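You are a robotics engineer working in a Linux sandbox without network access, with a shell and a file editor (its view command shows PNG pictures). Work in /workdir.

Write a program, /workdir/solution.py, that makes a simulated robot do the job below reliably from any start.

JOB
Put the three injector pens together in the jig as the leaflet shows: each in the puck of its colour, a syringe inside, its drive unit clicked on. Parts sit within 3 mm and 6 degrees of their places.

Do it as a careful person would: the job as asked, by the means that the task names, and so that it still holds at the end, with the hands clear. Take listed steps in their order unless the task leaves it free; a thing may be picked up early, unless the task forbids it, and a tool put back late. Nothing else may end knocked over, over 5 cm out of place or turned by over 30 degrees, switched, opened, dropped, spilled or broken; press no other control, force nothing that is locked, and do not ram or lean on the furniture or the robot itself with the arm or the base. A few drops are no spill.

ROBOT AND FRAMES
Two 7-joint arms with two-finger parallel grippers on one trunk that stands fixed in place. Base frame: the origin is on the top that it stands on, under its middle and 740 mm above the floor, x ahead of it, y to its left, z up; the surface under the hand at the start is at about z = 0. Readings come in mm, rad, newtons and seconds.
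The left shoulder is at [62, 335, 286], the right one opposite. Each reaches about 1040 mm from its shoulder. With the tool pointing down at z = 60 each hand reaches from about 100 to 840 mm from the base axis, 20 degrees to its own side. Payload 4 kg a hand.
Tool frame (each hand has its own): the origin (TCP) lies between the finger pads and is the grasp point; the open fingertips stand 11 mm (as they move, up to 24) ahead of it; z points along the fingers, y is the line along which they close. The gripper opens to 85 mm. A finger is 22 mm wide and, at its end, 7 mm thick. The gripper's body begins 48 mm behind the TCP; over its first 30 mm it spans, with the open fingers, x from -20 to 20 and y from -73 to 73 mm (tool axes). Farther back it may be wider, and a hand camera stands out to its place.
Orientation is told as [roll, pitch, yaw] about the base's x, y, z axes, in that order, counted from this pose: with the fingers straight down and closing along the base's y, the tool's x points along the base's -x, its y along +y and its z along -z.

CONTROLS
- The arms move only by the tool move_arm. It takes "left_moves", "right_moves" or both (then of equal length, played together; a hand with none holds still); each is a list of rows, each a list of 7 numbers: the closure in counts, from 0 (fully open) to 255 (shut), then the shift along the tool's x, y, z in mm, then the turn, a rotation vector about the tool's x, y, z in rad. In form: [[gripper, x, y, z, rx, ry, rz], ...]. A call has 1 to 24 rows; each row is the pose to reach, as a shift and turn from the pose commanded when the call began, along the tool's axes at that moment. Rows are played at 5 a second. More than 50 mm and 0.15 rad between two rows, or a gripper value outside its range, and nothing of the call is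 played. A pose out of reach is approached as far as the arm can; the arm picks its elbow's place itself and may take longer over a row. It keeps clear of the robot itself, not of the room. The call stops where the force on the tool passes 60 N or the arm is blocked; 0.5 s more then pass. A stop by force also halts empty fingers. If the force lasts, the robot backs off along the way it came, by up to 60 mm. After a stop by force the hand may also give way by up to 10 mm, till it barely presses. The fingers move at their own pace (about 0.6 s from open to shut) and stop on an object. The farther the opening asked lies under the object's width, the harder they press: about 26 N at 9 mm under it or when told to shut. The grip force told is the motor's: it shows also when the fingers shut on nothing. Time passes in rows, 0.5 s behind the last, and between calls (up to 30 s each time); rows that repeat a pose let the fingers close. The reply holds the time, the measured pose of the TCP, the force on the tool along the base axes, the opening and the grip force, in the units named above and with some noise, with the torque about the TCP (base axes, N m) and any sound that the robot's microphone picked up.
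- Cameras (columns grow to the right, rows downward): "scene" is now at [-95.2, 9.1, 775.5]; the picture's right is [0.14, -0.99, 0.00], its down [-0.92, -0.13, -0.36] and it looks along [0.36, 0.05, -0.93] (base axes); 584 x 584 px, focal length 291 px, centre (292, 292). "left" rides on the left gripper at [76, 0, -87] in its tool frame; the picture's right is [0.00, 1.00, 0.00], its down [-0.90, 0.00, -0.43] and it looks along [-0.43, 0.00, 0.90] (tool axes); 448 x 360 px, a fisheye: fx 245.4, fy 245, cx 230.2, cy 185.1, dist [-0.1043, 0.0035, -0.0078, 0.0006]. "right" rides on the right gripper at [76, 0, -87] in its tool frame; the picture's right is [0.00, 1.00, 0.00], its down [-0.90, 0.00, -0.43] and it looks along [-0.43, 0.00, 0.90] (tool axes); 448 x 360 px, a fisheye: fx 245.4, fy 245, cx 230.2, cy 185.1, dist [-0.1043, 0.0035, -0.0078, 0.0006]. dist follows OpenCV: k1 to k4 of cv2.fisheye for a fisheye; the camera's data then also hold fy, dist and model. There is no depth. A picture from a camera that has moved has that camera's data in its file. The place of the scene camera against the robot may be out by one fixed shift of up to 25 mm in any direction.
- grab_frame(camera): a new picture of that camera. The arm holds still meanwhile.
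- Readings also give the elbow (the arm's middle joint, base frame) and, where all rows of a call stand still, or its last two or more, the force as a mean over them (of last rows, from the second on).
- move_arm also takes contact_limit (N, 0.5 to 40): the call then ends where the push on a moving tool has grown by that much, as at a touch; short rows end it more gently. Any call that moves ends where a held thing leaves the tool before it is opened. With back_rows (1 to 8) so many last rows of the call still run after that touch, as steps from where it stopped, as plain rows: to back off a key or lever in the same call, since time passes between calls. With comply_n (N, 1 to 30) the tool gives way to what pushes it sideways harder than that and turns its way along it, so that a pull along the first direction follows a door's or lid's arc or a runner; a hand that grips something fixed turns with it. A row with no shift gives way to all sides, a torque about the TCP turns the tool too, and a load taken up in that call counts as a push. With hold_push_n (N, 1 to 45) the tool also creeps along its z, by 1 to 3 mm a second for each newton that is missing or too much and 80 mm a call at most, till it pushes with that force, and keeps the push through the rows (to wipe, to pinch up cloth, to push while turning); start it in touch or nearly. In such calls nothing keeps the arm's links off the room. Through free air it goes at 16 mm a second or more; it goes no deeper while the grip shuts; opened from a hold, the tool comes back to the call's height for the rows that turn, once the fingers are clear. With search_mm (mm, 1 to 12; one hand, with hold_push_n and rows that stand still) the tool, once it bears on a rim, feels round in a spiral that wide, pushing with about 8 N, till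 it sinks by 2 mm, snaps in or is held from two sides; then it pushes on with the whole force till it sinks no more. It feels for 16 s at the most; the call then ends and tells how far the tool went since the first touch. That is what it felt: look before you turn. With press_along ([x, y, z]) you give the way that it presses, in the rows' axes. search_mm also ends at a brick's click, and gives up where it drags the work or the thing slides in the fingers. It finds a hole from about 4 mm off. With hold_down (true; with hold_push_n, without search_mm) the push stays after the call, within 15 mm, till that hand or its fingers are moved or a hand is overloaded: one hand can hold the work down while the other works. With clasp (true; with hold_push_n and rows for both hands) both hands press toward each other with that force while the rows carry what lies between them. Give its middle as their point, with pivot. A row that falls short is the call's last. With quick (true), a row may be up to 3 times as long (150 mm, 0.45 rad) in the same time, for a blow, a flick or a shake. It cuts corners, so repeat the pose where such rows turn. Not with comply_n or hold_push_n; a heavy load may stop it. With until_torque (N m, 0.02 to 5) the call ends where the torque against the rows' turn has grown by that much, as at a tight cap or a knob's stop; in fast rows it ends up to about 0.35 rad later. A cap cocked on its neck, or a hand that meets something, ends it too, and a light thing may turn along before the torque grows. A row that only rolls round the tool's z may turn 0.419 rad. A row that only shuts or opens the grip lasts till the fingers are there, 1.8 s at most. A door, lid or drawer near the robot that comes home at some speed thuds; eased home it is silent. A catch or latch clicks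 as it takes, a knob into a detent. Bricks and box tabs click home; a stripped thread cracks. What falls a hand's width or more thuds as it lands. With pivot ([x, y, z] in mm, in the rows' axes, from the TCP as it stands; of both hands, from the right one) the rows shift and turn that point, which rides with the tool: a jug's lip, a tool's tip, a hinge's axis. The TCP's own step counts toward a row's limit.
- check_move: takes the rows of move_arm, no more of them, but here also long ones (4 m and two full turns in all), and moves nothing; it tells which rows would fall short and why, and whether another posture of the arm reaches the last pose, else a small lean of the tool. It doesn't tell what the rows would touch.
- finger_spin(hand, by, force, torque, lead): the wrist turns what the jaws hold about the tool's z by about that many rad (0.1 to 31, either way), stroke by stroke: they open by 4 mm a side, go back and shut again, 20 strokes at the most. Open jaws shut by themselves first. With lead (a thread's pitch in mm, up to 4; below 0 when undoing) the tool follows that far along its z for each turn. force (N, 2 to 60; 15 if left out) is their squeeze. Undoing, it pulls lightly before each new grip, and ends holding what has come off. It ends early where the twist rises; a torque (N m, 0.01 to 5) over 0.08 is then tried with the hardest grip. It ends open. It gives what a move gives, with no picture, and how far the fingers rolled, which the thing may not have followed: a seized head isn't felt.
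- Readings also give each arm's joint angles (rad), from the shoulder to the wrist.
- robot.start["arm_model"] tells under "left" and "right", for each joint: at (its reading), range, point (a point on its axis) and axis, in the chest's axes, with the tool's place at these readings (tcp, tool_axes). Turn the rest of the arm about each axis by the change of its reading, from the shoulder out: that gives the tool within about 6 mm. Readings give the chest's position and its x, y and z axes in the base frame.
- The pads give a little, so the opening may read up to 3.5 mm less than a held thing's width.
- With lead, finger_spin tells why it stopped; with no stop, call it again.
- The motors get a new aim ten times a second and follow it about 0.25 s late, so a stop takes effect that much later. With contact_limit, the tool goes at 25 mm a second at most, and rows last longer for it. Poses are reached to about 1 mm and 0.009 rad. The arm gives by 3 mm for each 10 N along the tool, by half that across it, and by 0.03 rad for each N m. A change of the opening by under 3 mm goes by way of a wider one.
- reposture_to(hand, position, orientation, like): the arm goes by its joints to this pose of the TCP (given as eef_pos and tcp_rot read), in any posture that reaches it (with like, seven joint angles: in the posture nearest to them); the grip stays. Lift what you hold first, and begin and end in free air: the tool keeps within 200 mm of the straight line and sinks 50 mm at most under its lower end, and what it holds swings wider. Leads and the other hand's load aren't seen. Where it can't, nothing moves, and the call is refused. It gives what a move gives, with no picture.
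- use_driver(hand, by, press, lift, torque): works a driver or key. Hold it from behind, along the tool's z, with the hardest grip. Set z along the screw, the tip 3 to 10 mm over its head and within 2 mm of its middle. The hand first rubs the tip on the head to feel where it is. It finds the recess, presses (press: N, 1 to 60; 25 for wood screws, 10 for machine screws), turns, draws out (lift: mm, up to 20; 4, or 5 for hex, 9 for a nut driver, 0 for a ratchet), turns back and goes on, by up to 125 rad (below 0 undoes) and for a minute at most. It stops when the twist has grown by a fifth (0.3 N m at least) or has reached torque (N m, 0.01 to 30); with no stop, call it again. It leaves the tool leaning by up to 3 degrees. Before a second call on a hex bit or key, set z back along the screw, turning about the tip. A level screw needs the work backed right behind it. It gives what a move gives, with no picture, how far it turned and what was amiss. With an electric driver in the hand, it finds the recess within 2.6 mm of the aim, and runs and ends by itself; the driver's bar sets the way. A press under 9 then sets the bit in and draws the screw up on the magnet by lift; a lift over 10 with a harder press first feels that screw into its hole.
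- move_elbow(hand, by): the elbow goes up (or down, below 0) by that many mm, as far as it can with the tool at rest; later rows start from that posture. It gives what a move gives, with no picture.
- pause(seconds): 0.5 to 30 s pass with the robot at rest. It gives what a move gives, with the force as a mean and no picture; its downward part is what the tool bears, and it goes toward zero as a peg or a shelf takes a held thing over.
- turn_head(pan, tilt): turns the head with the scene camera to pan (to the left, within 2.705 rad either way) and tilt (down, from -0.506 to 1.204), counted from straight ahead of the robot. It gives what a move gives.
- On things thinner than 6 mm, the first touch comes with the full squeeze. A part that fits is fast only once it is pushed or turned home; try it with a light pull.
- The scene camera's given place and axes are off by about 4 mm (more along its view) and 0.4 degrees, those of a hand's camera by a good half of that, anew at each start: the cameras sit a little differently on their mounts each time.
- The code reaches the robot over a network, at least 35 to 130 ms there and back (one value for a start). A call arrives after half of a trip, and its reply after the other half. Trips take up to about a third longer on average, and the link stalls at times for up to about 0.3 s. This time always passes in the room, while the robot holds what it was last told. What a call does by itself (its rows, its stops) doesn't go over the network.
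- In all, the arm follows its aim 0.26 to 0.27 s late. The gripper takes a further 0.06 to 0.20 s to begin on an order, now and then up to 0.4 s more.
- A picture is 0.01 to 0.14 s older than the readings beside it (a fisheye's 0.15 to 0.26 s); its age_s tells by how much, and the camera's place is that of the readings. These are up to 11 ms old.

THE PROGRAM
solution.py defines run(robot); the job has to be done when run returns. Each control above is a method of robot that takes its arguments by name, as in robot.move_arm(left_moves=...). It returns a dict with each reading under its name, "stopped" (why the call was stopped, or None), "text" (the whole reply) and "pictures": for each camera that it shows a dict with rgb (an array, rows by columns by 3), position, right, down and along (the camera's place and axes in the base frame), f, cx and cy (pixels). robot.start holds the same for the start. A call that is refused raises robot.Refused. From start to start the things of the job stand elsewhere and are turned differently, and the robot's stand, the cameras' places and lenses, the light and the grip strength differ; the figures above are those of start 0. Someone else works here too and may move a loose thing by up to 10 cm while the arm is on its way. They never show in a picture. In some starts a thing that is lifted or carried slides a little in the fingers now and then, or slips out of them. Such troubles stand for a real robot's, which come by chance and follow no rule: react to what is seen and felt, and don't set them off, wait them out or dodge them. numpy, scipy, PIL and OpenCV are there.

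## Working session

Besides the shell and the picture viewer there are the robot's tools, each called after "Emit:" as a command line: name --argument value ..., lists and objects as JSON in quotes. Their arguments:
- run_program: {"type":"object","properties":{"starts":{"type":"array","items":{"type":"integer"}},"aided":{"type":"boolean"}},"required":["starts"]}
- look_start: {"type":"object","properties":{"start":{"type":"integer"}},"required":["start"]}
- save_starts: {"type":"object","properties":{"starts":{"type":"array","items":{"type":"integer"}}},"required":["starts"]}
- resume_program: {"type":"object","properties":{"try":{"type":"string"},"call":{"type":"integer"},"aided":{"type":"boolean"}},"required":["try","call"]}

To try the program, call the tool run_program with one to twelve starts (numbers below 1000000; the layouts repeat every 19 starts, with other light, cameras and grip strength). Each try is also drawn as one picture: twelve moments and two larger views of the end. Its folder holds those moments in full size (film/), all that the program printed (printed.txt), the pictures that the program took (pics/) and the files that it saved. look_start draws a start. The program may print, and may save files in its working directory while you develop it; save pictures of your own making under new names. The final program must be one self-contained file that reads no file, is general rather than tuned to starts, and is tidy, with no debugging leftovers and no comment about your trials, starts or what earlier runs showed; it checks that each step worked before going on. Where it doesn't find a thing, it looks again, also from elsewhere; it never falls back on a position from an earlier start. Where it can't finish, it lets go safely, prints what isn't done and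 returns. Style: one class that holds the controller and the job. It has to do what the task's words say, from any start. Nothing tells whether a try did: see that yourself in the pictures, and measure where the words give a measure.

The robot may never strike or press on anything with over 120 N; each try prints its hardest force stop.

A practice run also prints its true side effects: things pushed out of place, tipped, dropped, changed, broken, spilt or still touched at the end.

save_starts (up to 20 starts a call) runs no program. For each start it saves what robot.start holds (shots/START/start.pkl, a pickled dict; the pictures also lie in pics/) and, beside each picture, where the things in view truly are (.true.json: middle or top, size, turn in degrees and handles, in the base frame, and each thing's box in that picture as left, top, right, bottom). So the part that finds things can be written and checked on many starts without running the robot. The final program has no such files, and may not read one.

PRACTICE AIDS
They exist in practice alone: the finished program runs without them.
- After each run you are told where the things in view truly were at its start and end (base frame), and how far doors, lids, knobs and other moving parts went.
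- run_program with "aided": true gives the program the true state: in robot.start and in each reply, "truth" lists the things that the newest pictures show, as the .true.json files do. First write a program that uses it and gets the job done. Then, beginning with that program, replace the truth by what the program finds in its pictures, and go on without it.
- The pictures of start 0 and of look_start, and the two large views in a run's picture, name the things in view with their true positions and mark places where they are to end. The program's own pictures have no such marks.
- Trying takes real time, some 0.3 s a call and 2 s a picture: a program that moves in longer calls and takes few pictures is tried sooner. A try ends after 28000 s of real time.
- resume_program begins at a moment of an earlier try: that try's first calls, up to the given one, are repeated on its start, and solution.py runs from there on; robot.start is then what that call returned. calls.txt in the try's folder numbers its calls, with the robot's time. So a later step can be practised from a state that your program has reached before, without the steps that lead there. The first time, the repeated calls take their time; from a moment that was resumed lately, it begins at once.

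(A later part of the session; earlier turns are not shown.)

Emit:
run_program --starts '[210,211,212,213,214,215,216,217,218,219]' --aided true

```text
start 210: the program ran to its end; ended at 1887 s after 907 calls; force stops 0; side effects: none; picture: runs/032_start210/film.png
truly, at the start (base frame, mm): orange pen shell middle [315.0, 181.0, 57.0], turned 118.0 degrees; filled pen syringe middle [344.0, 276.0, 52.0], turned 118.0 degrees; teal pen shell middle [253.0, 148.0, 57.0], turned 118.0 degrees; filled pen syringe middle [282.0, 243.0, 52.0], turned 118.0 degrees; purple pen shell middle [376.0, 214.0, 57.0], turned 118.0 degrees; filled pen syringe middle [220.0, 210.0, 52.0], turned 118.0 degrees; orange drive unit middle [484.0, -145.0, 37.0], turned -103.0 degrees; teal drive unit middle [375.0, -91.0, 47.0], turned 9.0 degrees; purple drive unit middle [303.0, -204.0, 37.0], turned -111.0 degrees; leaflet middle [627.0, -55.0, 133.0], turned -88.0 degrees; drive unit board middle [400.0, -280.0, 12.0], turned -90.0 degrees; shell board middle [298.0, 212.0, 24.0], turned -62.0 degrees
truly, at the end (base frame, mm): orange pen shell middle [370.0, 35.0, 55.0], turned 71.0 degrees; teal pen shell middle [370.0, -50.0, 55.0], turned 97.0 degrees; purple pen shell middle [370.0, -135.0, 55.0], turned -26.0 degrees; orange drive unit middle [370.0, 35.0, 125.0], turned 61.0 degrees; teal drive unit middle [370.0, -50.0, 125.0], turned -42.0 degrees; purple drive unit middle [370.0, -135.0, 125.0], turned -112.0 degrees; test vial middle [470.0, 753.0, 39.0], turned 90.0 degrees; test vial middle [470.0, 815.0, 39.0], turned 90.0 degrees; spacer sleeve middle [360.0, -845.0, 35.0], turned 90.0 degrees; spacer sleeve middle [305.0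, -845.0, 35.0], turned 90.0 degrees; spacer sleeve middle [360.0, -905.0, 35.0], turned 90.0 degrees; spacer sleeve middle [305.0, -905.0, 35.0], turned 90.0 degrees; drive unit board middle [400.0, -280.0, 12.0], turned -90.0 degrees; spacer board middle [250.0, -875.0, 16.0], turned -90.0 degrees
Mishap: dropped on purpose
Mishap: dropped on purpose
Mishap: the syringe is not seen in its place
Mishap: the syringe is not where it seemed to be
Mishap: the syringe is not where it seemed to be
Mishap: dropped on purpose
All three pens are assembled.

start 211: the program ran to its end; ended at 1403 s after 652 calls; force stops 0; side effects: none; picture: runs/032_start211/film.png
truly, at the start (base frame, mm): orange pen shell middle [307.0, 147.0, 57.0], turned 59.0 degrees; filled pen syringe middle [403.0, 172.0, 52.0], turned 59.0 degrees; teal pen shell middle [246.0, 183.0, 57.0], turned 59.0 degrees; filled pen syringe middle [342.0, 207.0, 52.0], turned 59.0 degrees; purple pen shell middle [367.0, 112.0, 57.0], turned 59.0 degrees; filled pen syringe middle [282.0, 243.0, 52.0], turned 59.0 degrees; orange drive unit middle [228.0, -122.0, 37.0], turned 8.0 degrees; teal drive unit middle [405.0, -147.0, 37.0], turned -5.0 degrees; purple drive unit middle [388.0, -232.0, 37.0], turned -154.0 degrees; leaflet middle [575.0, -108.0, 133.0], turned -89.0 degrees; shell board middle [325.0, 177.0, 24.0], turned -121.0 degrees; drive unit board middle [350.0, -330.0, 12.0], turned -90.0 degrees
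truly, at the end (base frame, mm): orange pen shell middle [320.0, -15.0, 55.0], turned -33.0 degrees; teal pen shell middle [320.0, -100.0, 55.0], turned 23.0 degrees; purple pen shell middle [320.0, -185.0, 55.0], turned 30.0 degrees; orange drive unit middle [320.0, -15.0, 125.0], turned 38.0 degrees; teal drive unit middle [320.0, -100.0, 125.0], turned 48.0 degrees; purple drive unit middle [320.0, -185.0, 125.0], turned -132.0 degrees; test vial middle [420.0, 703.0, 39.0], turned 90.0 degrees; drive unit board middle [350.0, -330.0, 12.0], turned -90.0 degrees; spacer sleeve middle [310.0, -895.0, 35.0], turned 90.0 degrees; spacer sleeve middle [255.0, -895.0, 35.0], turned 90.0 degrees
Mishap: dropped on purpose
Mishap: dropped on purpose
Mishap: dropped on purpose
Mishap: stopped in row 5 (left hand): the held thing left the tool; the commanded pose is now the measured one
All three pens are assembled.

start 212: the program ran to its end; ended at 1679 s after 760 calls; force stops 0; side effects: none; picture: runs/032_start212/film.png
truly, at the start (base frame, mm): orange pen shell middle [299.0, 253.0, 57.0], turned 81.0 degrees; filled pen syringe middle [379.0, 311.0, 52.0], turned 81.0 degrees; teal pen shell middle [230.0, 263.0, 57.0], turned 81.0 degrees; filled pen syringe middle [310.0, 322.0, 52.0], turned 81.0 degrees; purple pen shell middle [369.0, 242.0, 57.0], turned 81.0 degrees; filled pen syringe middle [241.0, 332.0, 52.0], turned 81.0 degrees; orange drive unit middle [417.0, -321.0, 10.0], turned -160.0 degrees; teal drive unit middle [337.0, 55.0, 47.0], turned 22.0 degrees; purple drive unit middle [242.0, 84.0, 37.0], turned -74.0 degrees; leaflet middle [580.0, -36.0, 133.0], turned -90.0 degrees; drive unit board middle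 [309.0, -237.0, 12.0], turned -93.0 degrees; shell board middle [305.0, 287.0, 24.0], turned -99.0 degrees
truly, at the end (base frame, mm): orange pen shell middle [321.0, 85.0, 55.0], turned 73.0 degrees; teal pen shell middle [320.0, 0.0, 55.0], turned 87.0 degrees; purple pen shell middle [320.0, -85.0, 55.0], turned 82.0 degrees; orange drive unit middle [321.0, 85.0, 125.0], turned -170.0 degrees; teal drive unit middle [320.0, 0.0, 125.0], turned 12.0 degrees; purple drive unit middle [320.0, -85.0, 125.0], turned -104.0 degrees; spacer sleeve middle [310.0, -795.0, 35.0], turned 90.0 degrees; spacer sleeve middle [255.0, -795.0, 35.0], turned 90.0 degrees; spacer sleeve middle [310.0, -855.0, 35.0], turned 90.0 degrees; spacer sleeve middle [255.0, -855.0, 35.0], turned 90.0 degrees; spacer board middle [200.0, -825.0, 16.0], turned -90.0 degrees; shell board middle [305.0, 287.0, 24.0], turned -99.0 degrees
Mishap: dropped on purpose
Mishap: dropped on purpose
Mishap: the syringe is no longer where it was seen
Mishap: dropped on purpose
All three pens are assembled.

start 213: the program ran to its end; ended at 1082 s after 533 calls; force stops 0; side effects: none; picture: runs/032_start213/film.png
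truly, at the start (base frame, mm): orange pen shell middle [260.0, 183.0, 57.0], turned 117.0 degrees; filled pen syringe middle [290.0, 277.0, 52.0], turned 117.0 degrees; teal pen shell middle [198.0, 151.0, 57.0], turned 117.0 degrees; filled pen syringe middle [228.0, 245.0, 52.0], turned 117.0 degrees; purple pen shell middle [322.0, 215.0, 57.0], turned 117.0 degrees; filled pen syringe middle [166.0, 213.0, 52.0], turned 117.0 degrees; orange drive unit middle [308.0, -49.0, 47.0], turned -44.0 degrees; teal drive unit middle [239.0, 26.0, 37.0], turned 97.0 degrees; purple drive unit middle [271.0, -240.0, 49.0], turned -125.0 degrees; leaflet middle [485.0, 138.0, 133.0], turned -90.0 degrees; shell board middle [244.0, 214.0, 24.0], turned -63.0 degrees; drive unit board middle [238.0, -254.0, 12.0], turned -119.0 degrees
truly, at the end (base frame, mm): orange pen shell middle [320.0, 85.0, 55.0], turned 85.0 degrees; teal pen shell middle [320.0, -1.0, 55.0], turned 110.0 degrees; purple pen shell middle [320.0, -85.0, 55.0], turned 100.0 degrees; orange drive unit middle [320.0, 85.0, 125.0], turned -49.0 degrees; teal drive unit middle [320.0, -1.0, 125.0], turned 107.0 degrees; purple drive unit middle [320.0, -85.0, 125.0], turned -105.0 degrees; test vial middle [355.0, 803.0, 39.0], turned 90.0 degrees; spacer sleeve middle [310.0, -795.0, 35.0], turned 90.0 degrees; test vial middle [420.0, 803.0, 39.0], turned 90.0 degrees; test vial middle [290.0, 803.0, 39.0], turned 90.0 degrees; spacer sleeve middle [255.0, -795.0, 35.0], turned 90.0 degrees; spacer sleeve middle [310.0, -855.0, 35.0], turned 90.0 degrees; test vial middle [355.0, 865.0, 39.0], turned 90.0 degrees; test vial middle [420.0, 865.0, 39.0], turned 90.0 degrees; spacer sleeve middle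 [255.0, -855.0, 35.0], turned 90.0 degrees; spacer board middle [200.0, -825.0, 16.0], turned -90.0 degrees
Mishap: dropped on purpose
Mishap: dropped on purpose
Mishap: dropped on purpose
All three pens are assembled.

start 214: the program ran to its end; ended at 2088 s after 956 calls; force stops 0; side effects: none; picture: runs/032_start214/film.png
truly, at the start (base frame, mm): orange pen shell middle [237.0, 208.0, 57.0], turned 97.0 degrees; filled pen syringe middle [299.0, 285.0, 52.0], turned 97.0 degrees; teal pen shell middle [168.0, 200.0, 57.0], turned 97.0 degrees; filled pen syringe middle [229.0, 277.0, 52.0], turned 97.0 degrees; purple pen shell middle [307.0, 216.0, 57.0], turned 97.0 degrees; filled pen syringe middle [159.0, 269.0, 52.0], turned 97.0 degrees; orange drive unit middle [303.0, -180.0, 49.0], turned -132.0 degrees; teal drive unit middle [307.0, -96.0, 37.0], turned -50.0 degrees; purple drive unit middle [350.0, -4.0, 37.0], turned -180.0 degrees; leaflet middle [484.0, 0.0, 133.0], turned -90.0 degrees; shell board middle [233.0, 243.0, 24.0], turned -83.0 degrees; drive unit board middle [219.0, -196.0, 12.0], turned -90.0 degrees
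truly, at the end (base frame, mm): orange pen shell middle [220.0, 84.0, 55.0], turned 86.0 degrees; teal pen shell middle [220.0, 0.0, 55.0], turned 115.0 degrees; purple pen shell middle [220.0, -85.0, 55.0], turned 119.0 degrees; orange drive unit middle [220.0, 84.0, 125.0], turned -122.0 degrees; teal drive unit middle [220.0, 0.0, 125.0], turned -46.0 degrees; purple drive unit middle [220.0, -85.0, 125.0], turned 180.0 degrees; spacer sleeve middle [210.0, -795.0, 35.0], turned 90.0 degrees; test vial middle [190.0, 803.0, 39.0], turned 90.0 degrees; test vial middle [255.0, 865.0, 39.0], turned 90.0 degrees; spacer sleeve middle [155.0, -795.0, 35.0], turned 90.0 degrees; spacer sleeve middle [210.0, -855.0, 35.0], turned 90.0 degrees; test vial middle [190.0, 865.0, 39.0], turned 90.0 degrees; spacer sleeve middle [155.0, -855.0, 35.0], turned 90.0 degrees
Mishap: dropped on purpose
Mishap: dropped on purpose
Mishap: the fingers did not close on the syringe
Mishap: the syringe is not seen in its place
Mishap: no grip found that puts the syringe in
Mishap: dropped on purpose
All three pens are assembled.

start 215: the program ran to its end; ended at 1339 s after 626 calls; force stops 0; side effects: none; picture: runs/032_start215/film.png
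truly, at the start (base frame, mm): orange pen shell middle [280.0, 252.0, 57.0], turned 86.0 degrees; filled pen syringe middle [355.0, 317.0, 52.0], turned 86.0 degrees; teal pen shell middle [210.0, 258.0, 57.0], turned 86.0 degrees; filled pen syringe middle [285.0, 322.0, 52.0], turned 86.0 degrees; purple pen shell middle [349.0, 247.0, 57.0], turned 86.0 degrees; filled pen syringe middle [215.0, 328.0, 52.0], turned 86.0 degrees; orange drive unit middle [293.0, -251.0, 49.0], turned -131.0 degrees; teal drive unit middle [351.0, -248.0, 37.0], turned 115.0 degrees; purple drive unit middle [344.0, 16.0, 37.0], turned 130.0 degrees; leaflet middle [519.0, 100.0, 133.0], turned -86.0 degrees; shell board middle [282.0, 287.0, 24.0], turned -94.0 degrees; drive unit board middle [208.0, -220.0, 12.0], turned -103.0 degrees
truly, at the end (base frame, mm): orange pen shell middle [270.0, 135.0, 55.0], turned 48.0 degrees; teal pen shell middle [270.0, 50.0, 55.0], turned 26.0 degrees; purple pen shell middle [270.0, -35.0, 55.0], turned 27.0 degrees; orange drive unit middle [270.0, 135.0, 125.0], turned -101.0 degrees; teal drive unit middle [270.0, 50.0, 125.0], turned 125.0 degrees; purple drive unit middle [270.0, -35.0, 125.0], turned 101.0 degrees; spacer sleeve middle [260.0, -745.0, 35.0], turned 90.0 degrees; spacer sleeve middle [205.0, -745.0, 35.0], turned 90.0 degrees; spacer sleeve middle [260.0, -805.0, 35.0], turned 90.0 degrees; test vial middle [370.0, 853.0, 39.0], turned 90.0 degrees; test vial middle [305.0, 853.0, 39.0], turned 90.0 degrees; spacer sleeve middle [205.0, -805.0, 35.0], turned 90.0 degrees; test vial middle [240.0, 853.0, 39.0], turned 90.0 degrees; spacer board middle [150.0, -775.0, 16.0], turned -90.0 degrees; test vial middle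 [370.0, 915.0, 39.0], turned 90.0 degrees; test vial middle [305.0, 915.0, 39.0], turned 90.0 degrees
Mishap: dropped on purpose
Mishap: stopped in row 17 (left hand): the held thing left the tool; the commanded pose is now the measured one
Mishap: dropped on purpose
Mishap: dropped on purpose
All three pens are assembled.

start 216: the program ran to its end; ended at 1169 s after 535 calls; force stops 0; side effects: none; picture: runs/032_start216/film.png
truly, at the start (base frame, mm): orange pen shell middle [284.0, 234.0, 57.0], turned 112.0 degrees; filled pen syringe middle [322.0, 326.0, 52.0], turned 112.0 degrees; teal pen shell middle [219.0, 208.0, 57.0], turned 112.0 degrees; filled pen syringe middle [257.0, 299.0, 52.0], turned 112.0 degrees; purple pen shell middle [348.0, 261.0, 57.0], turned 112.0 degrees; filled pen syringe middle [192.0, 272.0, 52.0], turned 112.0 degrees; orange drive unit middle [426.0, -234.0, 49.0], turned 175.0 degrees; teal drive unit middle [497.0, 150.0, 37.0], turned 24.0 degrees; purple drive unit middle [317.0, -115.0, 16.0], turned -152.0 degrees; drive unit board middle [376.0, -196.0, 12.0], turned -96.0 degrees; leaflet middle [626.0, 64.0, 133.0], turned -90.0 degrees; shell board middle [270.0, 267.0, 24.0], turned -68.0 degrees
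truly, at the end (base frame, mm): orange pen shell middle [370.0, 135.0, 55.0], turned 115.0 degrees; teal pen shell middle [370.0, 50.0, 55.0], turned 104.0 degrees; purple pen shell middle [370.0, -35.0, 55.0], turned 54.0 degrees; orange drive unit middle [370.0, 135.0, 125.0], turned -145.0 degrees; teal drive unit middle [370.0, 50.0, 125.0], turned -70.0 degrees; purple drive unit middle [370.0, -35.0, 125.0], turned 172.0 degrees; spacer sleeve middle [360.0, -745.0, 35.0], turned 90.0 degrees; spacer sleeve middle [305.0, -745.0, 35.0], turned 90.0 degrees; spacer sleeve middle [360.0, -805.0, 35.0], turned 90.0 degrees; spacer sleeve middle [305.0, -805.0, 35.0], turned 90.0 degrees; spacer board middle [250.0, -775.0, 16.0], turned -90.0 degrees; test vial middle [405.0, 853.0, 39.0], turned 90.0 degrees; test vial middle [340.0, 853.0, 39.0], turned 90.0 degrees; test vial middle [470.0, 853.0, 39.0], turned 90.0 degrees; test vial middle [405.0, 915.0, 39.0], turned 90.0 degrees; test vial middle [340.0, 915.0, 39.0], turned 90.0 degrees
Mishap: stopped in row 11 (left hand): the held thing left the tool; the commanded pose is now the measured one
Mishap: dropped on purpose
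Mishap: dropped on purpose
Mishap: dropped on purpose
All three pens are assembled.

start 217: the program ran to its end; ended at 1513 s after 697 calls; force stops 0; side effects: none; picture: runs/032_start217/film.png
truly, at the start (base frame, mm): orange pen shell middle [303.0, 218.0, 57.0], turned 120.0 degrees; filled pen syringe middle [328.0, 314.0, 52.0], turned 120.0 degrees; teal pen shell middle [242.0, 183.0, 57.0], turned 120.0 degrees; filled pen syringe middle [268.0, 279.0, 52.0], turned 120.0 degrees; purple pen shell middle [363.0, 253.0, 57.0], turned 120.0 degrees; filled pen syringe middle [207.0, 244.0, 52.0], turned 120.0 degrees; orange drive unit middle [265.0, -216.0, 37.0], turned 52.0 degrees; teal drive unit middle [402.0, 54.0, 37.0], turned 76.0 degrees; purple drive unit middle [323.0, -254.0, 10.0], turned -8.0 degrees; leaflet middle [529.0, -50.0, 133.0], turned -90.0 degrees; shell board middle [285.0, 248.0, 24.0], turned -60.0 degrees; drive unit board middle [288.0, -327.0, 12.0], turned -98.0 degrees
truly, at the end (base frame, mm): orange pen shell middle [270.0, 36.0, 55.0], turned 142.0 degrees; filled pen syringe middle [270.0, -135.0, 62.0], turned 60.0 degrees; teal pen shell middle [270.0, -50.0, 55.0], turned 176.0 degrees; filled pen syringe middle [270.0, -50.0, 62.0], turned 77.0 degrees; purple pen shell middle [270.0, -135.0, 55.0], turned 60.0 degrees; filled pen syringe middle [270.0, 35.0, 62.0], turned -159.0 degrees; orange drive unit middle [270.0, 36.0, 125.0], turned 121.0 degrees; teal drive unit middle [270.0, -50.0, 125.0], turned 76.0 degrees; purple drive unit middle [270.0, -135.0, 125.0], turned -50.0 degrees; test vial middle [240.0, 815.0, 39.0], turned 90.0 degrees; spacer sleeve middle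 [260.0, -845.0, 35.0], turned 90.0 degrees; drive unit board middle [288.0, -327.0, 12.0], turned -98.0 degrees; spacer sleeve middle [205.0, -845.0, 35.0], turned 90.0 degrees; spacer sleeve middle [260.0, -905.0, 35.0], turned 90.0 degrees; spacer sleeve middle [205.0, -905.0, 35.0], turned 90.0 degrees
Mishap: dropped on purpose
Mishap: dropped on purpose
Mishap: no way to put the syringe down
Mishap: dropped on purpose
All three pens are assembled.

start 218: the program ran to its end; ended at 1390 s after 631 calls; force stops 0; side effects: none; picture: runs/032_start218/film.png
truly, at the start (base frame, mm): orange pen shell middle [329.0, 244.0, 57.0], turned 120.0 degrees; filled pen syringe middle [356.0, 339.0, 52.0], turned 120.0 degrees; teal pen shell middle [269.0, 209.0, 57.0], turned 120.0 degrees; filled pen syringe middle [295.0, 304.0, 52.0], turned 120.0 degrees; purple pen shell middle [390.0, 278.0, 57.0], turned 120.0 degrees; filled pen syringe middle [234.0, 270.0, 52.0], turned 120.0 degrees; orange drive unit middle [397.0, -91.0, 10.0], turned -89.0 degrees; teal drive unit middle [251.0, -61.0, 37.0], turned 157.0 degrees; purple drive unit middle [248.0, -309.0, 37.0], turned -31.0 degrees; leaflet middle [577.0, 72.0, 133.0], turned -87.0 degrees; drive unit board middle [350.0, -230.0, 12.0], turned -90.0 degrees; shell board middle [312.0, 274.0, 24.0], turned -60.0 degrees
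truly, at the end (base frame, mm): orange pen shell middle [320.0, 85.0, 55.0], turned 97.0 degrees; filled pen syringe middle [320.0, -84.0, 62.0], turned 46.0 degrees; teal pen shell middle [320.0, 0.0, 55.0], turned 98.0 degrees; filled pen syringe middle [320.0, 1.0, 62.0], turned -103.0 degrees; purple pen shell middle [320.0, -85.0, 55.0], turned 59.0 degrees; filled pen syringe middle [320.0, 85.0, 62.0], turned 95.0 degrees; orange drive unit middle [320.0, 85.0, 125.0], turned 125.0 degrees; teal drive unit middle [320.0, 0.0, 125.0], turned 147.0 degrees; purple drive unit middle [320.0, -85.0, 125.0], turned 3.0 degrees; test vial middle [355.0, 803.0, 39.0], turned 90.0 degrees; test vial middle [420.0, 803.0, 39.0], turned 90.0 degrees; spacer sleeve middle [310.0, -795.0, 35.0], turned 90.0 degrees; test vial middle [290.0, 803.0, 39.0], turned 90.0 degrees; spacer sleeve middle [255.0, -795.0, 35.0], turned 90.0 degrees; spacer sleeve middle [310.0, -855.0, 35.0], turned 90.0 degrees; test vial middle [420.0, 865.0, 39.0], turned 90.0 degrees
Mishap: stopped in row 17 (left hand): the held thing left the tool; the commanded pose is now the measured one
Mishap: dropped on purpose
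Mishap: dropped on purpose
Mishap: dropped on purpose
All three pens are assembled.

start 219: the program ran to its end; ended at 1049 s after 499 calls; force stops 0; side effects: none; picture: runs/032_start219/film.png
truly, at the start (base frame, mm): orange pen shell middle [289.0, 153.0, 57.0], turned 115.0 degrees; filled pen syringe middle [323.0, 247.0, 52.0], turned 115.0 degrees; teal pen shell middle [226.0, 123.0, 57.0], turned 115.0 degrees; filled pen syringe middle [259.0, 217.0, 52.0], turned 115.0 degrees; purple pen shell middle [353.0, 183.0, 57.0], turned 115.0 degrees; filled pen syringe middle [196.0, 187.0, 52.0], turned 115.0 degrees; orange drive unit middle [181.0, -233.0, 37.0], turned 40.0 degrees; teal drive unit middle [401.0, -254.0, 37.0], turned 172.0 degrees; purple drive unit middle [236.0, -219.0, 37.0], turned -168.0 degrees; leaflet middle [560.0, -14.0, 133.0], turned -94.0 degrees; drive unit board middle [350.0, -330.0, 12.0], turned -90.0 degrees; shell board middle [274.0, 185.0, 24.0], turned -65.0 degrees
truly, at the end (base frame, mm): orange pen shell middle [320.0, -15.0, 55.0], turned 71.0 degrees; teal pen shell middle [320.0, -100.0, 55.0], turned 98.0 degrees; purple pen shell middle [320.0, -185.0, 55.0], turned 143.0 degrees; orange drive unit middle [320.0, -15.0, 125.0], turned 70.0 degrees; teal drive unit middle [320.0, -100.0, 125.0], turned 172.0 degrees; purple drive unit middle [320.0, -185.0, 125.0], turned -144.0 degrees; test vial middle [355.0, 703.0, 39.0], turned 90.0 degrees; test vial middle [420.0, 703.0, 39.0], turned 90.0 degrees; drive unit board middle [350.0, -330.0, 12.0], turned -90.0 degrees; spacer sleeve middle [310.0, -895.0, 35.0], turned 90.0 degrees; spacer sleeve middle [255.0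, -895.0, 35.0], turned 90.0 degrees
Mishap: dropped on purpose
Mishap: dropped on purpose
Mishap: dropped on purpose
All three pens are assembled.
```

```bash
cd /workdir && cat dev/lg.sh dev/ver.py; dev/lg.sh 032 'MISHAP|DROP|RAKE' 220
```

```text
#!/bin/sh
# lg.sh run-prefix [grep pattern]
for d in /workdir/runs/$1*/; do echo "== $(basename $d)"; grep -E "${2:-.}" $d/log.txt | sed -E 's/^ *([0-9]+)\.[0-9] +[0-9.]+ /\1 /; s/  +/ /g; s/\[ /[/g; s/ \]/]/g' | cut -c1-${3:-170}; done
"""ver.py RUN start:x:y ...  -> /tmp/a.png : per pen, the neck just before the drive goes on and the finished pen"""
import sys, glob, json, cv2, numpy as np
def proj(c,P):
    q=(P-np.array(c['position']))@np.array([c['right'],c['down'],c['along']]).T
    r=np.hypot(q[...,0],q[...,1])+1e-9; a=np.arctan2(r,q[...,2]); b=a*np.polyval([*c['dist'][::-1],1],a*a)
    return np.float32(np.stack([q[...,0]/r*b*c['f']+c['cx'],q[...,1]/r*b*c['fy']+c['cy']],-1))
def crop(f,c,P,hx,hy,s):
    z=P-np.array(c['position']); z/=np.linalg.norm(z); ex=np.cross(z,[0,0,1.]); ex/=np.linalg.norm(ex); ey=np.cross(z,ex)
    gx=np.arange(-hx,hx,1/s); gy=np.arange(-hy,hy,1/s)
    im=cv2.remap(cv2.imread(f),proj(c,P+gx[None,:,None]*ex+gy[:,None,None]*ey),None,cv2.INTER_CUBIC)
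    return im
run=sys.argv[1]; rows=[]
for a in sys.argv[2:]:
    st,x,y=a.split(':'); x,y=float(x),float(y)
    F=[f for f in sorted(glob.glob(f'/workdir/runs/{run}_start{st}/pics/*.png'),key=lambda f:int(f.split('/')[-1].split('_')[0])) if 'scene' not in f]
    C=[json.load(open(f[:-3]+'json')) for f in F]; row=[]
    for dy in (85,0,-85):
        P=np.array([x,y+dy,100.]); cand=[]
        for i,(f,c) in enumerate(zip(F,C)):
            d=P-np.array(c['position']); D=np.linalg.norm(d); ang=np.arccos(d@c['along']/D)
            if abs(D-180)<8 and 0.12<ang<0.24: cand.append(i)
        tiles=[crop(F[i],C[i],P-[0,0,12],22,32,2.5) for i in cand[-1:]] or [np.zeros((160,110,3),np.uint8)]
        # finished pen: last review views, most side-on
        Q=np.array([x,y+dy,70.]); best=[]
        for i in range(len(F)-4,len(F)):
            d=Q-np.array(C[i]['position']); D=np.linalg.norm(d); p=proj(C[i],Q)
            if 40<p[0]<410 and 20<p[1]<215: best.append((d[2]/D,i))
        for _,i in sorted(best,reverse=True)[:2]: tiles.append(crop(F[i],C[i],Q+[0,0,15],30,53.33,1.5)[:160])
        while len(tiles)<3: tiles.append(np.zeros((160,90,3),np.uint8))
        row+=tiles
    im=np.hstack(row); cv2.putText(im,st,(2,14),0,.5,(0,255,255)); rows.append(im)
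cv2.imwrite('/tmp/a.png',np.vstack(rows))
== 032_start210
276 l DROP <psh [388.7 183.1 163.1] ax(0.00 0.00 1.00) s0.39>
278 l MISHAP fit ('shell',) purple RuntimeError('dropped on purpose') ['fit', 'line_up', 'view_of_rim', 'travel', 'travel', 'play']
542 r DROP <sy [362. 54.6 188.5] ax(0.00 -0.00 1.00) s0.42>
543 r MISHAP fit ('syringe',) teal RuntimeError('dropped on purpose') ['fit', 'line_up', 'view_of_rim', 'travel', 'travel', 'play']
843 l MISHAP fit ('syringe',) teal RuntimeError('the syringe is not seen in its place') ['fit']
1009 r MISHAP fit ('syringe',) teal RuntimeError('the syringe is not where it seemed to be') ['fit', 'fetch', 'advance', 'inspect', 'inspect']
1191 l MISHAP fit ('syringe',) teal RuntimeError('the syringe is not where it seemed to be') ['fit', 'fetch', 'advance', 'inspect', 'inspect']
1538 l DROP <odr [377.8 22.3 200.4] ax(-0.00 0.00 1.00) s0.43>
1539 l MISHAP fit ('drive',) orange RuntimeError('dropped on purpose') ['fit', 'line_up', 'view_of_rim', 'travel', 'travel', 'play']
== 032_start211
162 l DROP <osh [323.1 16.7 160.8] ax(-0.00 -0.00 1.00) s0.33>
164 l MISHAP fit ('shell',) orange RuntimeError('dropped on purpose') ['fit', 'line_up', 'view_of_rim', 'travel', 'travel', 'play']
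504 r DROP <sy [319.7 82.2 190.2] ax(0.00 -0.00 1.00) s0.36>
506 r MISHAP fit ('syringe',) orange RuntimeError('dropped on purpose') ['fit', 'line_up', 'view_of_rim', 'travel', 'travel', 'play']
927 l DROP <tdr [404.1 -147.7 155.3] ax(-0.00 0.00 1.00) s0.37>
929 l MISHAP fit ('drive',) teal RuntimeError('dropped on purpose') ['fit', 'line_up', 'view_of_rim', 'travel', 'travel', 'play']
1061 l MISHAP fit ('drive',) teal RuntimeError('stopped in row 5 (left hand): the held thing left the tool; the commanded pose is now the measured one') ['fit', 'fetch', 'advance', 'pick', 'rise', 'line', 'play', 'play',
== 032_start212
343 r DROP <tsh [296.8 137.3 163.6] ax(0.00 -0.00 1.00) s0.37>
345 r MISHAP fit ('shell',) teal RuntimeError('dropped on purpose') ['fit', 'line_up', 'view_of_rim', 'travel', 'travel', 'play']
790 l DROP <sy [409.5 141.7 182.4] ax(-0.00 0.00 1.00) s0.43>
792 l MISHAP fit ('syringe',) purple RuntimeError('dropped on purpose') ['fit', 'line_up', 'view_of_rim', 'travel', 'travel', 'play']
1008 r MISHAP fit ('syringe',) purple RuntimeError('the syringe is no longer where it was seen') ['fit', 'fetch', 'advance', 'pick', 'reach_for', 'reach_for']
1280 l DROP <odr [382.6 113.4 176.3] ax(0.00 -0.00 1.00) s0.47>
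1282 l MISHAP fit ('drive',) orange RuntimeError('dropped on purpose') ['fit', 'line_up', 'view_of_rim', 'travel', 'travel', 'play']
== 032_start213
241 r DROP <tsh [198.2 151.2 153.] ax(0.00 0.00 1.00) s0.42>
243 r MISHAP fit ('shell',) teal RuntimeError('dropped on purpose') ['fit', 'line_up', 'view_of_rim', 'travel', 'travel', 'play']
462 r DROP <sy [341.6 24.1 189.9] ax(-0.00 0.00 1.00) s0.39>
464 r MISHAP fit ('syringe',) purple RuntimeError('dropped on purpose') ['fit', 'line_up', 'view_of_rim', 'travel', 'travel', 'play']
580 r RAKE <sy [373.7 -58.8 6.] ax(-0.07 -1.00 0.03) s0.32> right [-5.9 -89.8 0.] gap 7 cost 7.0 pitch 48 contact [13.9 0. 27.5] s 51 lean 41
715 r DROP <odr [298.5 61.7 196.3] ax(0.00 0.00 1.00) s0.37>
717 r MISHAP fit ('drive',) orange RuntimeError('dropped on purpose') ['fit', 'line_up', 'view_of_rim', 'travel', 'travel', 'play']
== 032_start214
213 r DROP <tsh [168.8 199.1 132.1] s0.39>
215 r MISHAP fit ('shell',) teal RuntimeError('dropped on purpose') ['fit', 'line_up', 'view_of_rim', 'travel', 'travel', 'play']
350 r DROP <sy [174.9 238.6 166.9] ax(0.00 0.00 1.00) s0.35>
351 r MISHAP fit ('syringe',) orange RuntimeError('dropped on purpose') ['fit', 'line_up', 'view_of_rim', 'travel', 'travel', 'play']
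502 r MISHAP fit ('syringe',) orange RuntimeError('the fingers did not close on the syringe') ['fit', 'fetch', 'advance', 'pick']
783 r MISHAP fit ('syringe',) orange RuntimeError('the syringe is not seen in its place') ['fit']
1390 l MISHAP fit ('syringe',) orange RuntimeError('no grip found that puts the syringe in') ['fit', 'fetch']
1748 l DROP <tdr [226.8 -8.4 200.1] ax(-0.00 -0.00 1.00) s0.41>
1749 l MISHAP fit ('drive',) teal RuntimeError('dropped on purpose') ['fit', 'line_up', 'view_of_rim', 'travel', 'travel', 'play']
== 032_start215
202 l DROP <tsh [271.3 49.9 150.8] ax(0.00 0.00 1.00) s0.34>
203 l MISHAP fit ('shell',) teal RuntimeError('dropped on purpose') ['fit', 'line_up', 'view_of_rim', 'travel', 'travel', 'play']
283 l MISHAP fit ('shell',) purple RuntimeError('stopped in row 17 (left hand): the held thing left the tool; the commanded pose is now the measured one') ['fit', 'line_up', 'view_of_rim', 'travel', 'travel', 'play', 'pl
394 l RAKE <psh [405.8 47.5 10.5] ax(0.38 -0.93 0.00) s0.38> right [-33.9 83.4 0.] gap 13 cost 2.5 pitch -90 contact [-0. 0. 32.6] s 45 lean 0
561 r DROP <sy [240.6 263.4 174.5] ax(-0.00 -0.00 1.00) s0.44>
563 r MISHAP fit ('syringe',) orange RuntimeError('dropped on purpose') ['fit', 'line_up', 'view_of_rim', 'travel', 'travel', 'play']
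684 r RAKE <sy [307. 204.6 6.] ax(0.97 -0.26 0.03) s0.30> left [21.3 -21.1 0.] gap 7 cost 6.8 pitch 65 contact [10.7 0. 29.2] s 51 lean 25
1106 l DROP <pdr [338. 8.9 160.6] ax(-0.00 -0.00 1.00) s0.36>
1108 l MISHAP fit ('drive',) purple RuntimeError('dropped on purpose') ['fit', 'line_up', 'view_of_rim', 'travel', 'travel', 'play']
== 032_start216
239 l MISHAP make_room () None RuntimeError('stopped in row 11 (left hand): the held thing left the tool; the commanded pose is now the measured one') ['make_room', 'advance', 'w', 'set_down', 'travel', 'travel', 'play',
538 r DROP <psh [349.6 262.4 152.3] ax(-0.00 0.00 1.00) s0.36>
540 r MISHAP fit ('shell',) purple RuntimeError('dropped on purpose') ['fit', 'line_up', 'view_of_rim', 'travel', 'travel', 'play']
662 l DROP <sy [193.3 274.1 147.8] ax(0.00 0.00 1.00) s0.38>
664 l MISHAP fit ('syringe',) orange RuntimeError('dropped on purpose') ['fit', 'line_up', 'view_of_rim', 'travel', 'travel', 'play']
895 r DROP <tdr [495.4 150.3 142.3] ax(0.00 -0.00 1.00) s0.43>
897 r MISHAP fit ('drive',) teal RuntimeError('dropped on purpose') ['fit', 'line_up', 'view_of_rim', 'travel', 'travel', 'play']
== 032_start217
312 r DROP <tsh [241.9 181.5 132.5] ax(-0.00 0.00 1.00) s0.38>
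314 r MISHAP fit ('shell',) teal RuntimeError('dropped on purpose') ['fit', 'line_up', 'view_of_rim', 'travel', 'travel', 'play']
669 r DROP <sy [252.5 141.3 182.8] ax(-0.00 -0.01 1.00) s0.44>
670 r MISHAP fit ('syringe',) orange RuntimeError('dropped on purpose') ['fit', 'line_up', 'view_of_rim', 'travel', 'travel', 'play']
803 r MISHAP fit ('syringe',) orange RuntimeError('no way to put the syringe down') ['fit', 'line_up', 'plan_put']
1148 l DROP <odr [268.6 -204.9 158.2] ax(0.01 -0.00 1.00) s0.37>
1150 l MISHAP fit ('drive',) orange RuntimeError('dropped on purpose') ['fit', 'line_up', 'view_of_rim', 'travel', 'travel', 'play']
== 032_start218
311 l MISHAP make_room () None RuntimeError('stopped in row 17 (left hand): the held thing left the tool; the commanded pose is now the measured one') ['make_room', 'advance', 'w', 'set_down', 'travel', 'travel', 'play',
501 l DROP <osh [331.3 232.1 162.2] ax(-0.00 -0.00 1.00) s0.42>
503 l MISHAP fit ('shell',) orange RuntimeError('dropped on purpose') ['fit', 'line_up', 'view_of_rim', 'travel', 'travel', 'play']
880 r DROP <sy [306.4 270.2 162.9] ax(-0.01 -0.00 1.00) s0.42>
882 r MISHAP fit ('syringe',) teal RuntimeError('dropped on purpose') ['fit', 'line_up', 'view_of_rim', 'travel', 'travel', 'play']
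1165 l DROP <odr [431.5 -145.9 142.2] ax(0.00 -0.01 1.00) s0.42>
1167 l MISHAP fit ('drive',) orange RuntimeError('dropped on purpose') ['fit', 'line_up', 'view_of_rim', 'travel', 'travel', 'play']
== 032_start219
229 l DROP <psh [359.5 -87.7 162.8] ax(0.00 -0.01 1.00) s0.34>
231 l MISHAP fit ('shell',) purple RuntimeError('dropped on purpose') ['fit', 'line_up', 'view_of_rim', 'travel', 'travel', 'play']
582 r DROP <sy [259.1 215.6 147.8] ax(0.00 0.00 1.00) s0.36>
584 r MISHAP fit ('syringe',) teal RuntimeError('dropped on purpose') ['fit', 'line_up', 'view_of_rim', 'travel', 'travel', 'play']
809 l DROP <pdr [236. -219.5 118.9] ax(0.00 -0.00 1.00) s0.39>
811 l MISHAP fit ('drive',) purple RuntimeError('dropped on purpose') ['fit', 'line_up', 'view_of_rim', 'travel', 'travel', 'play']
```

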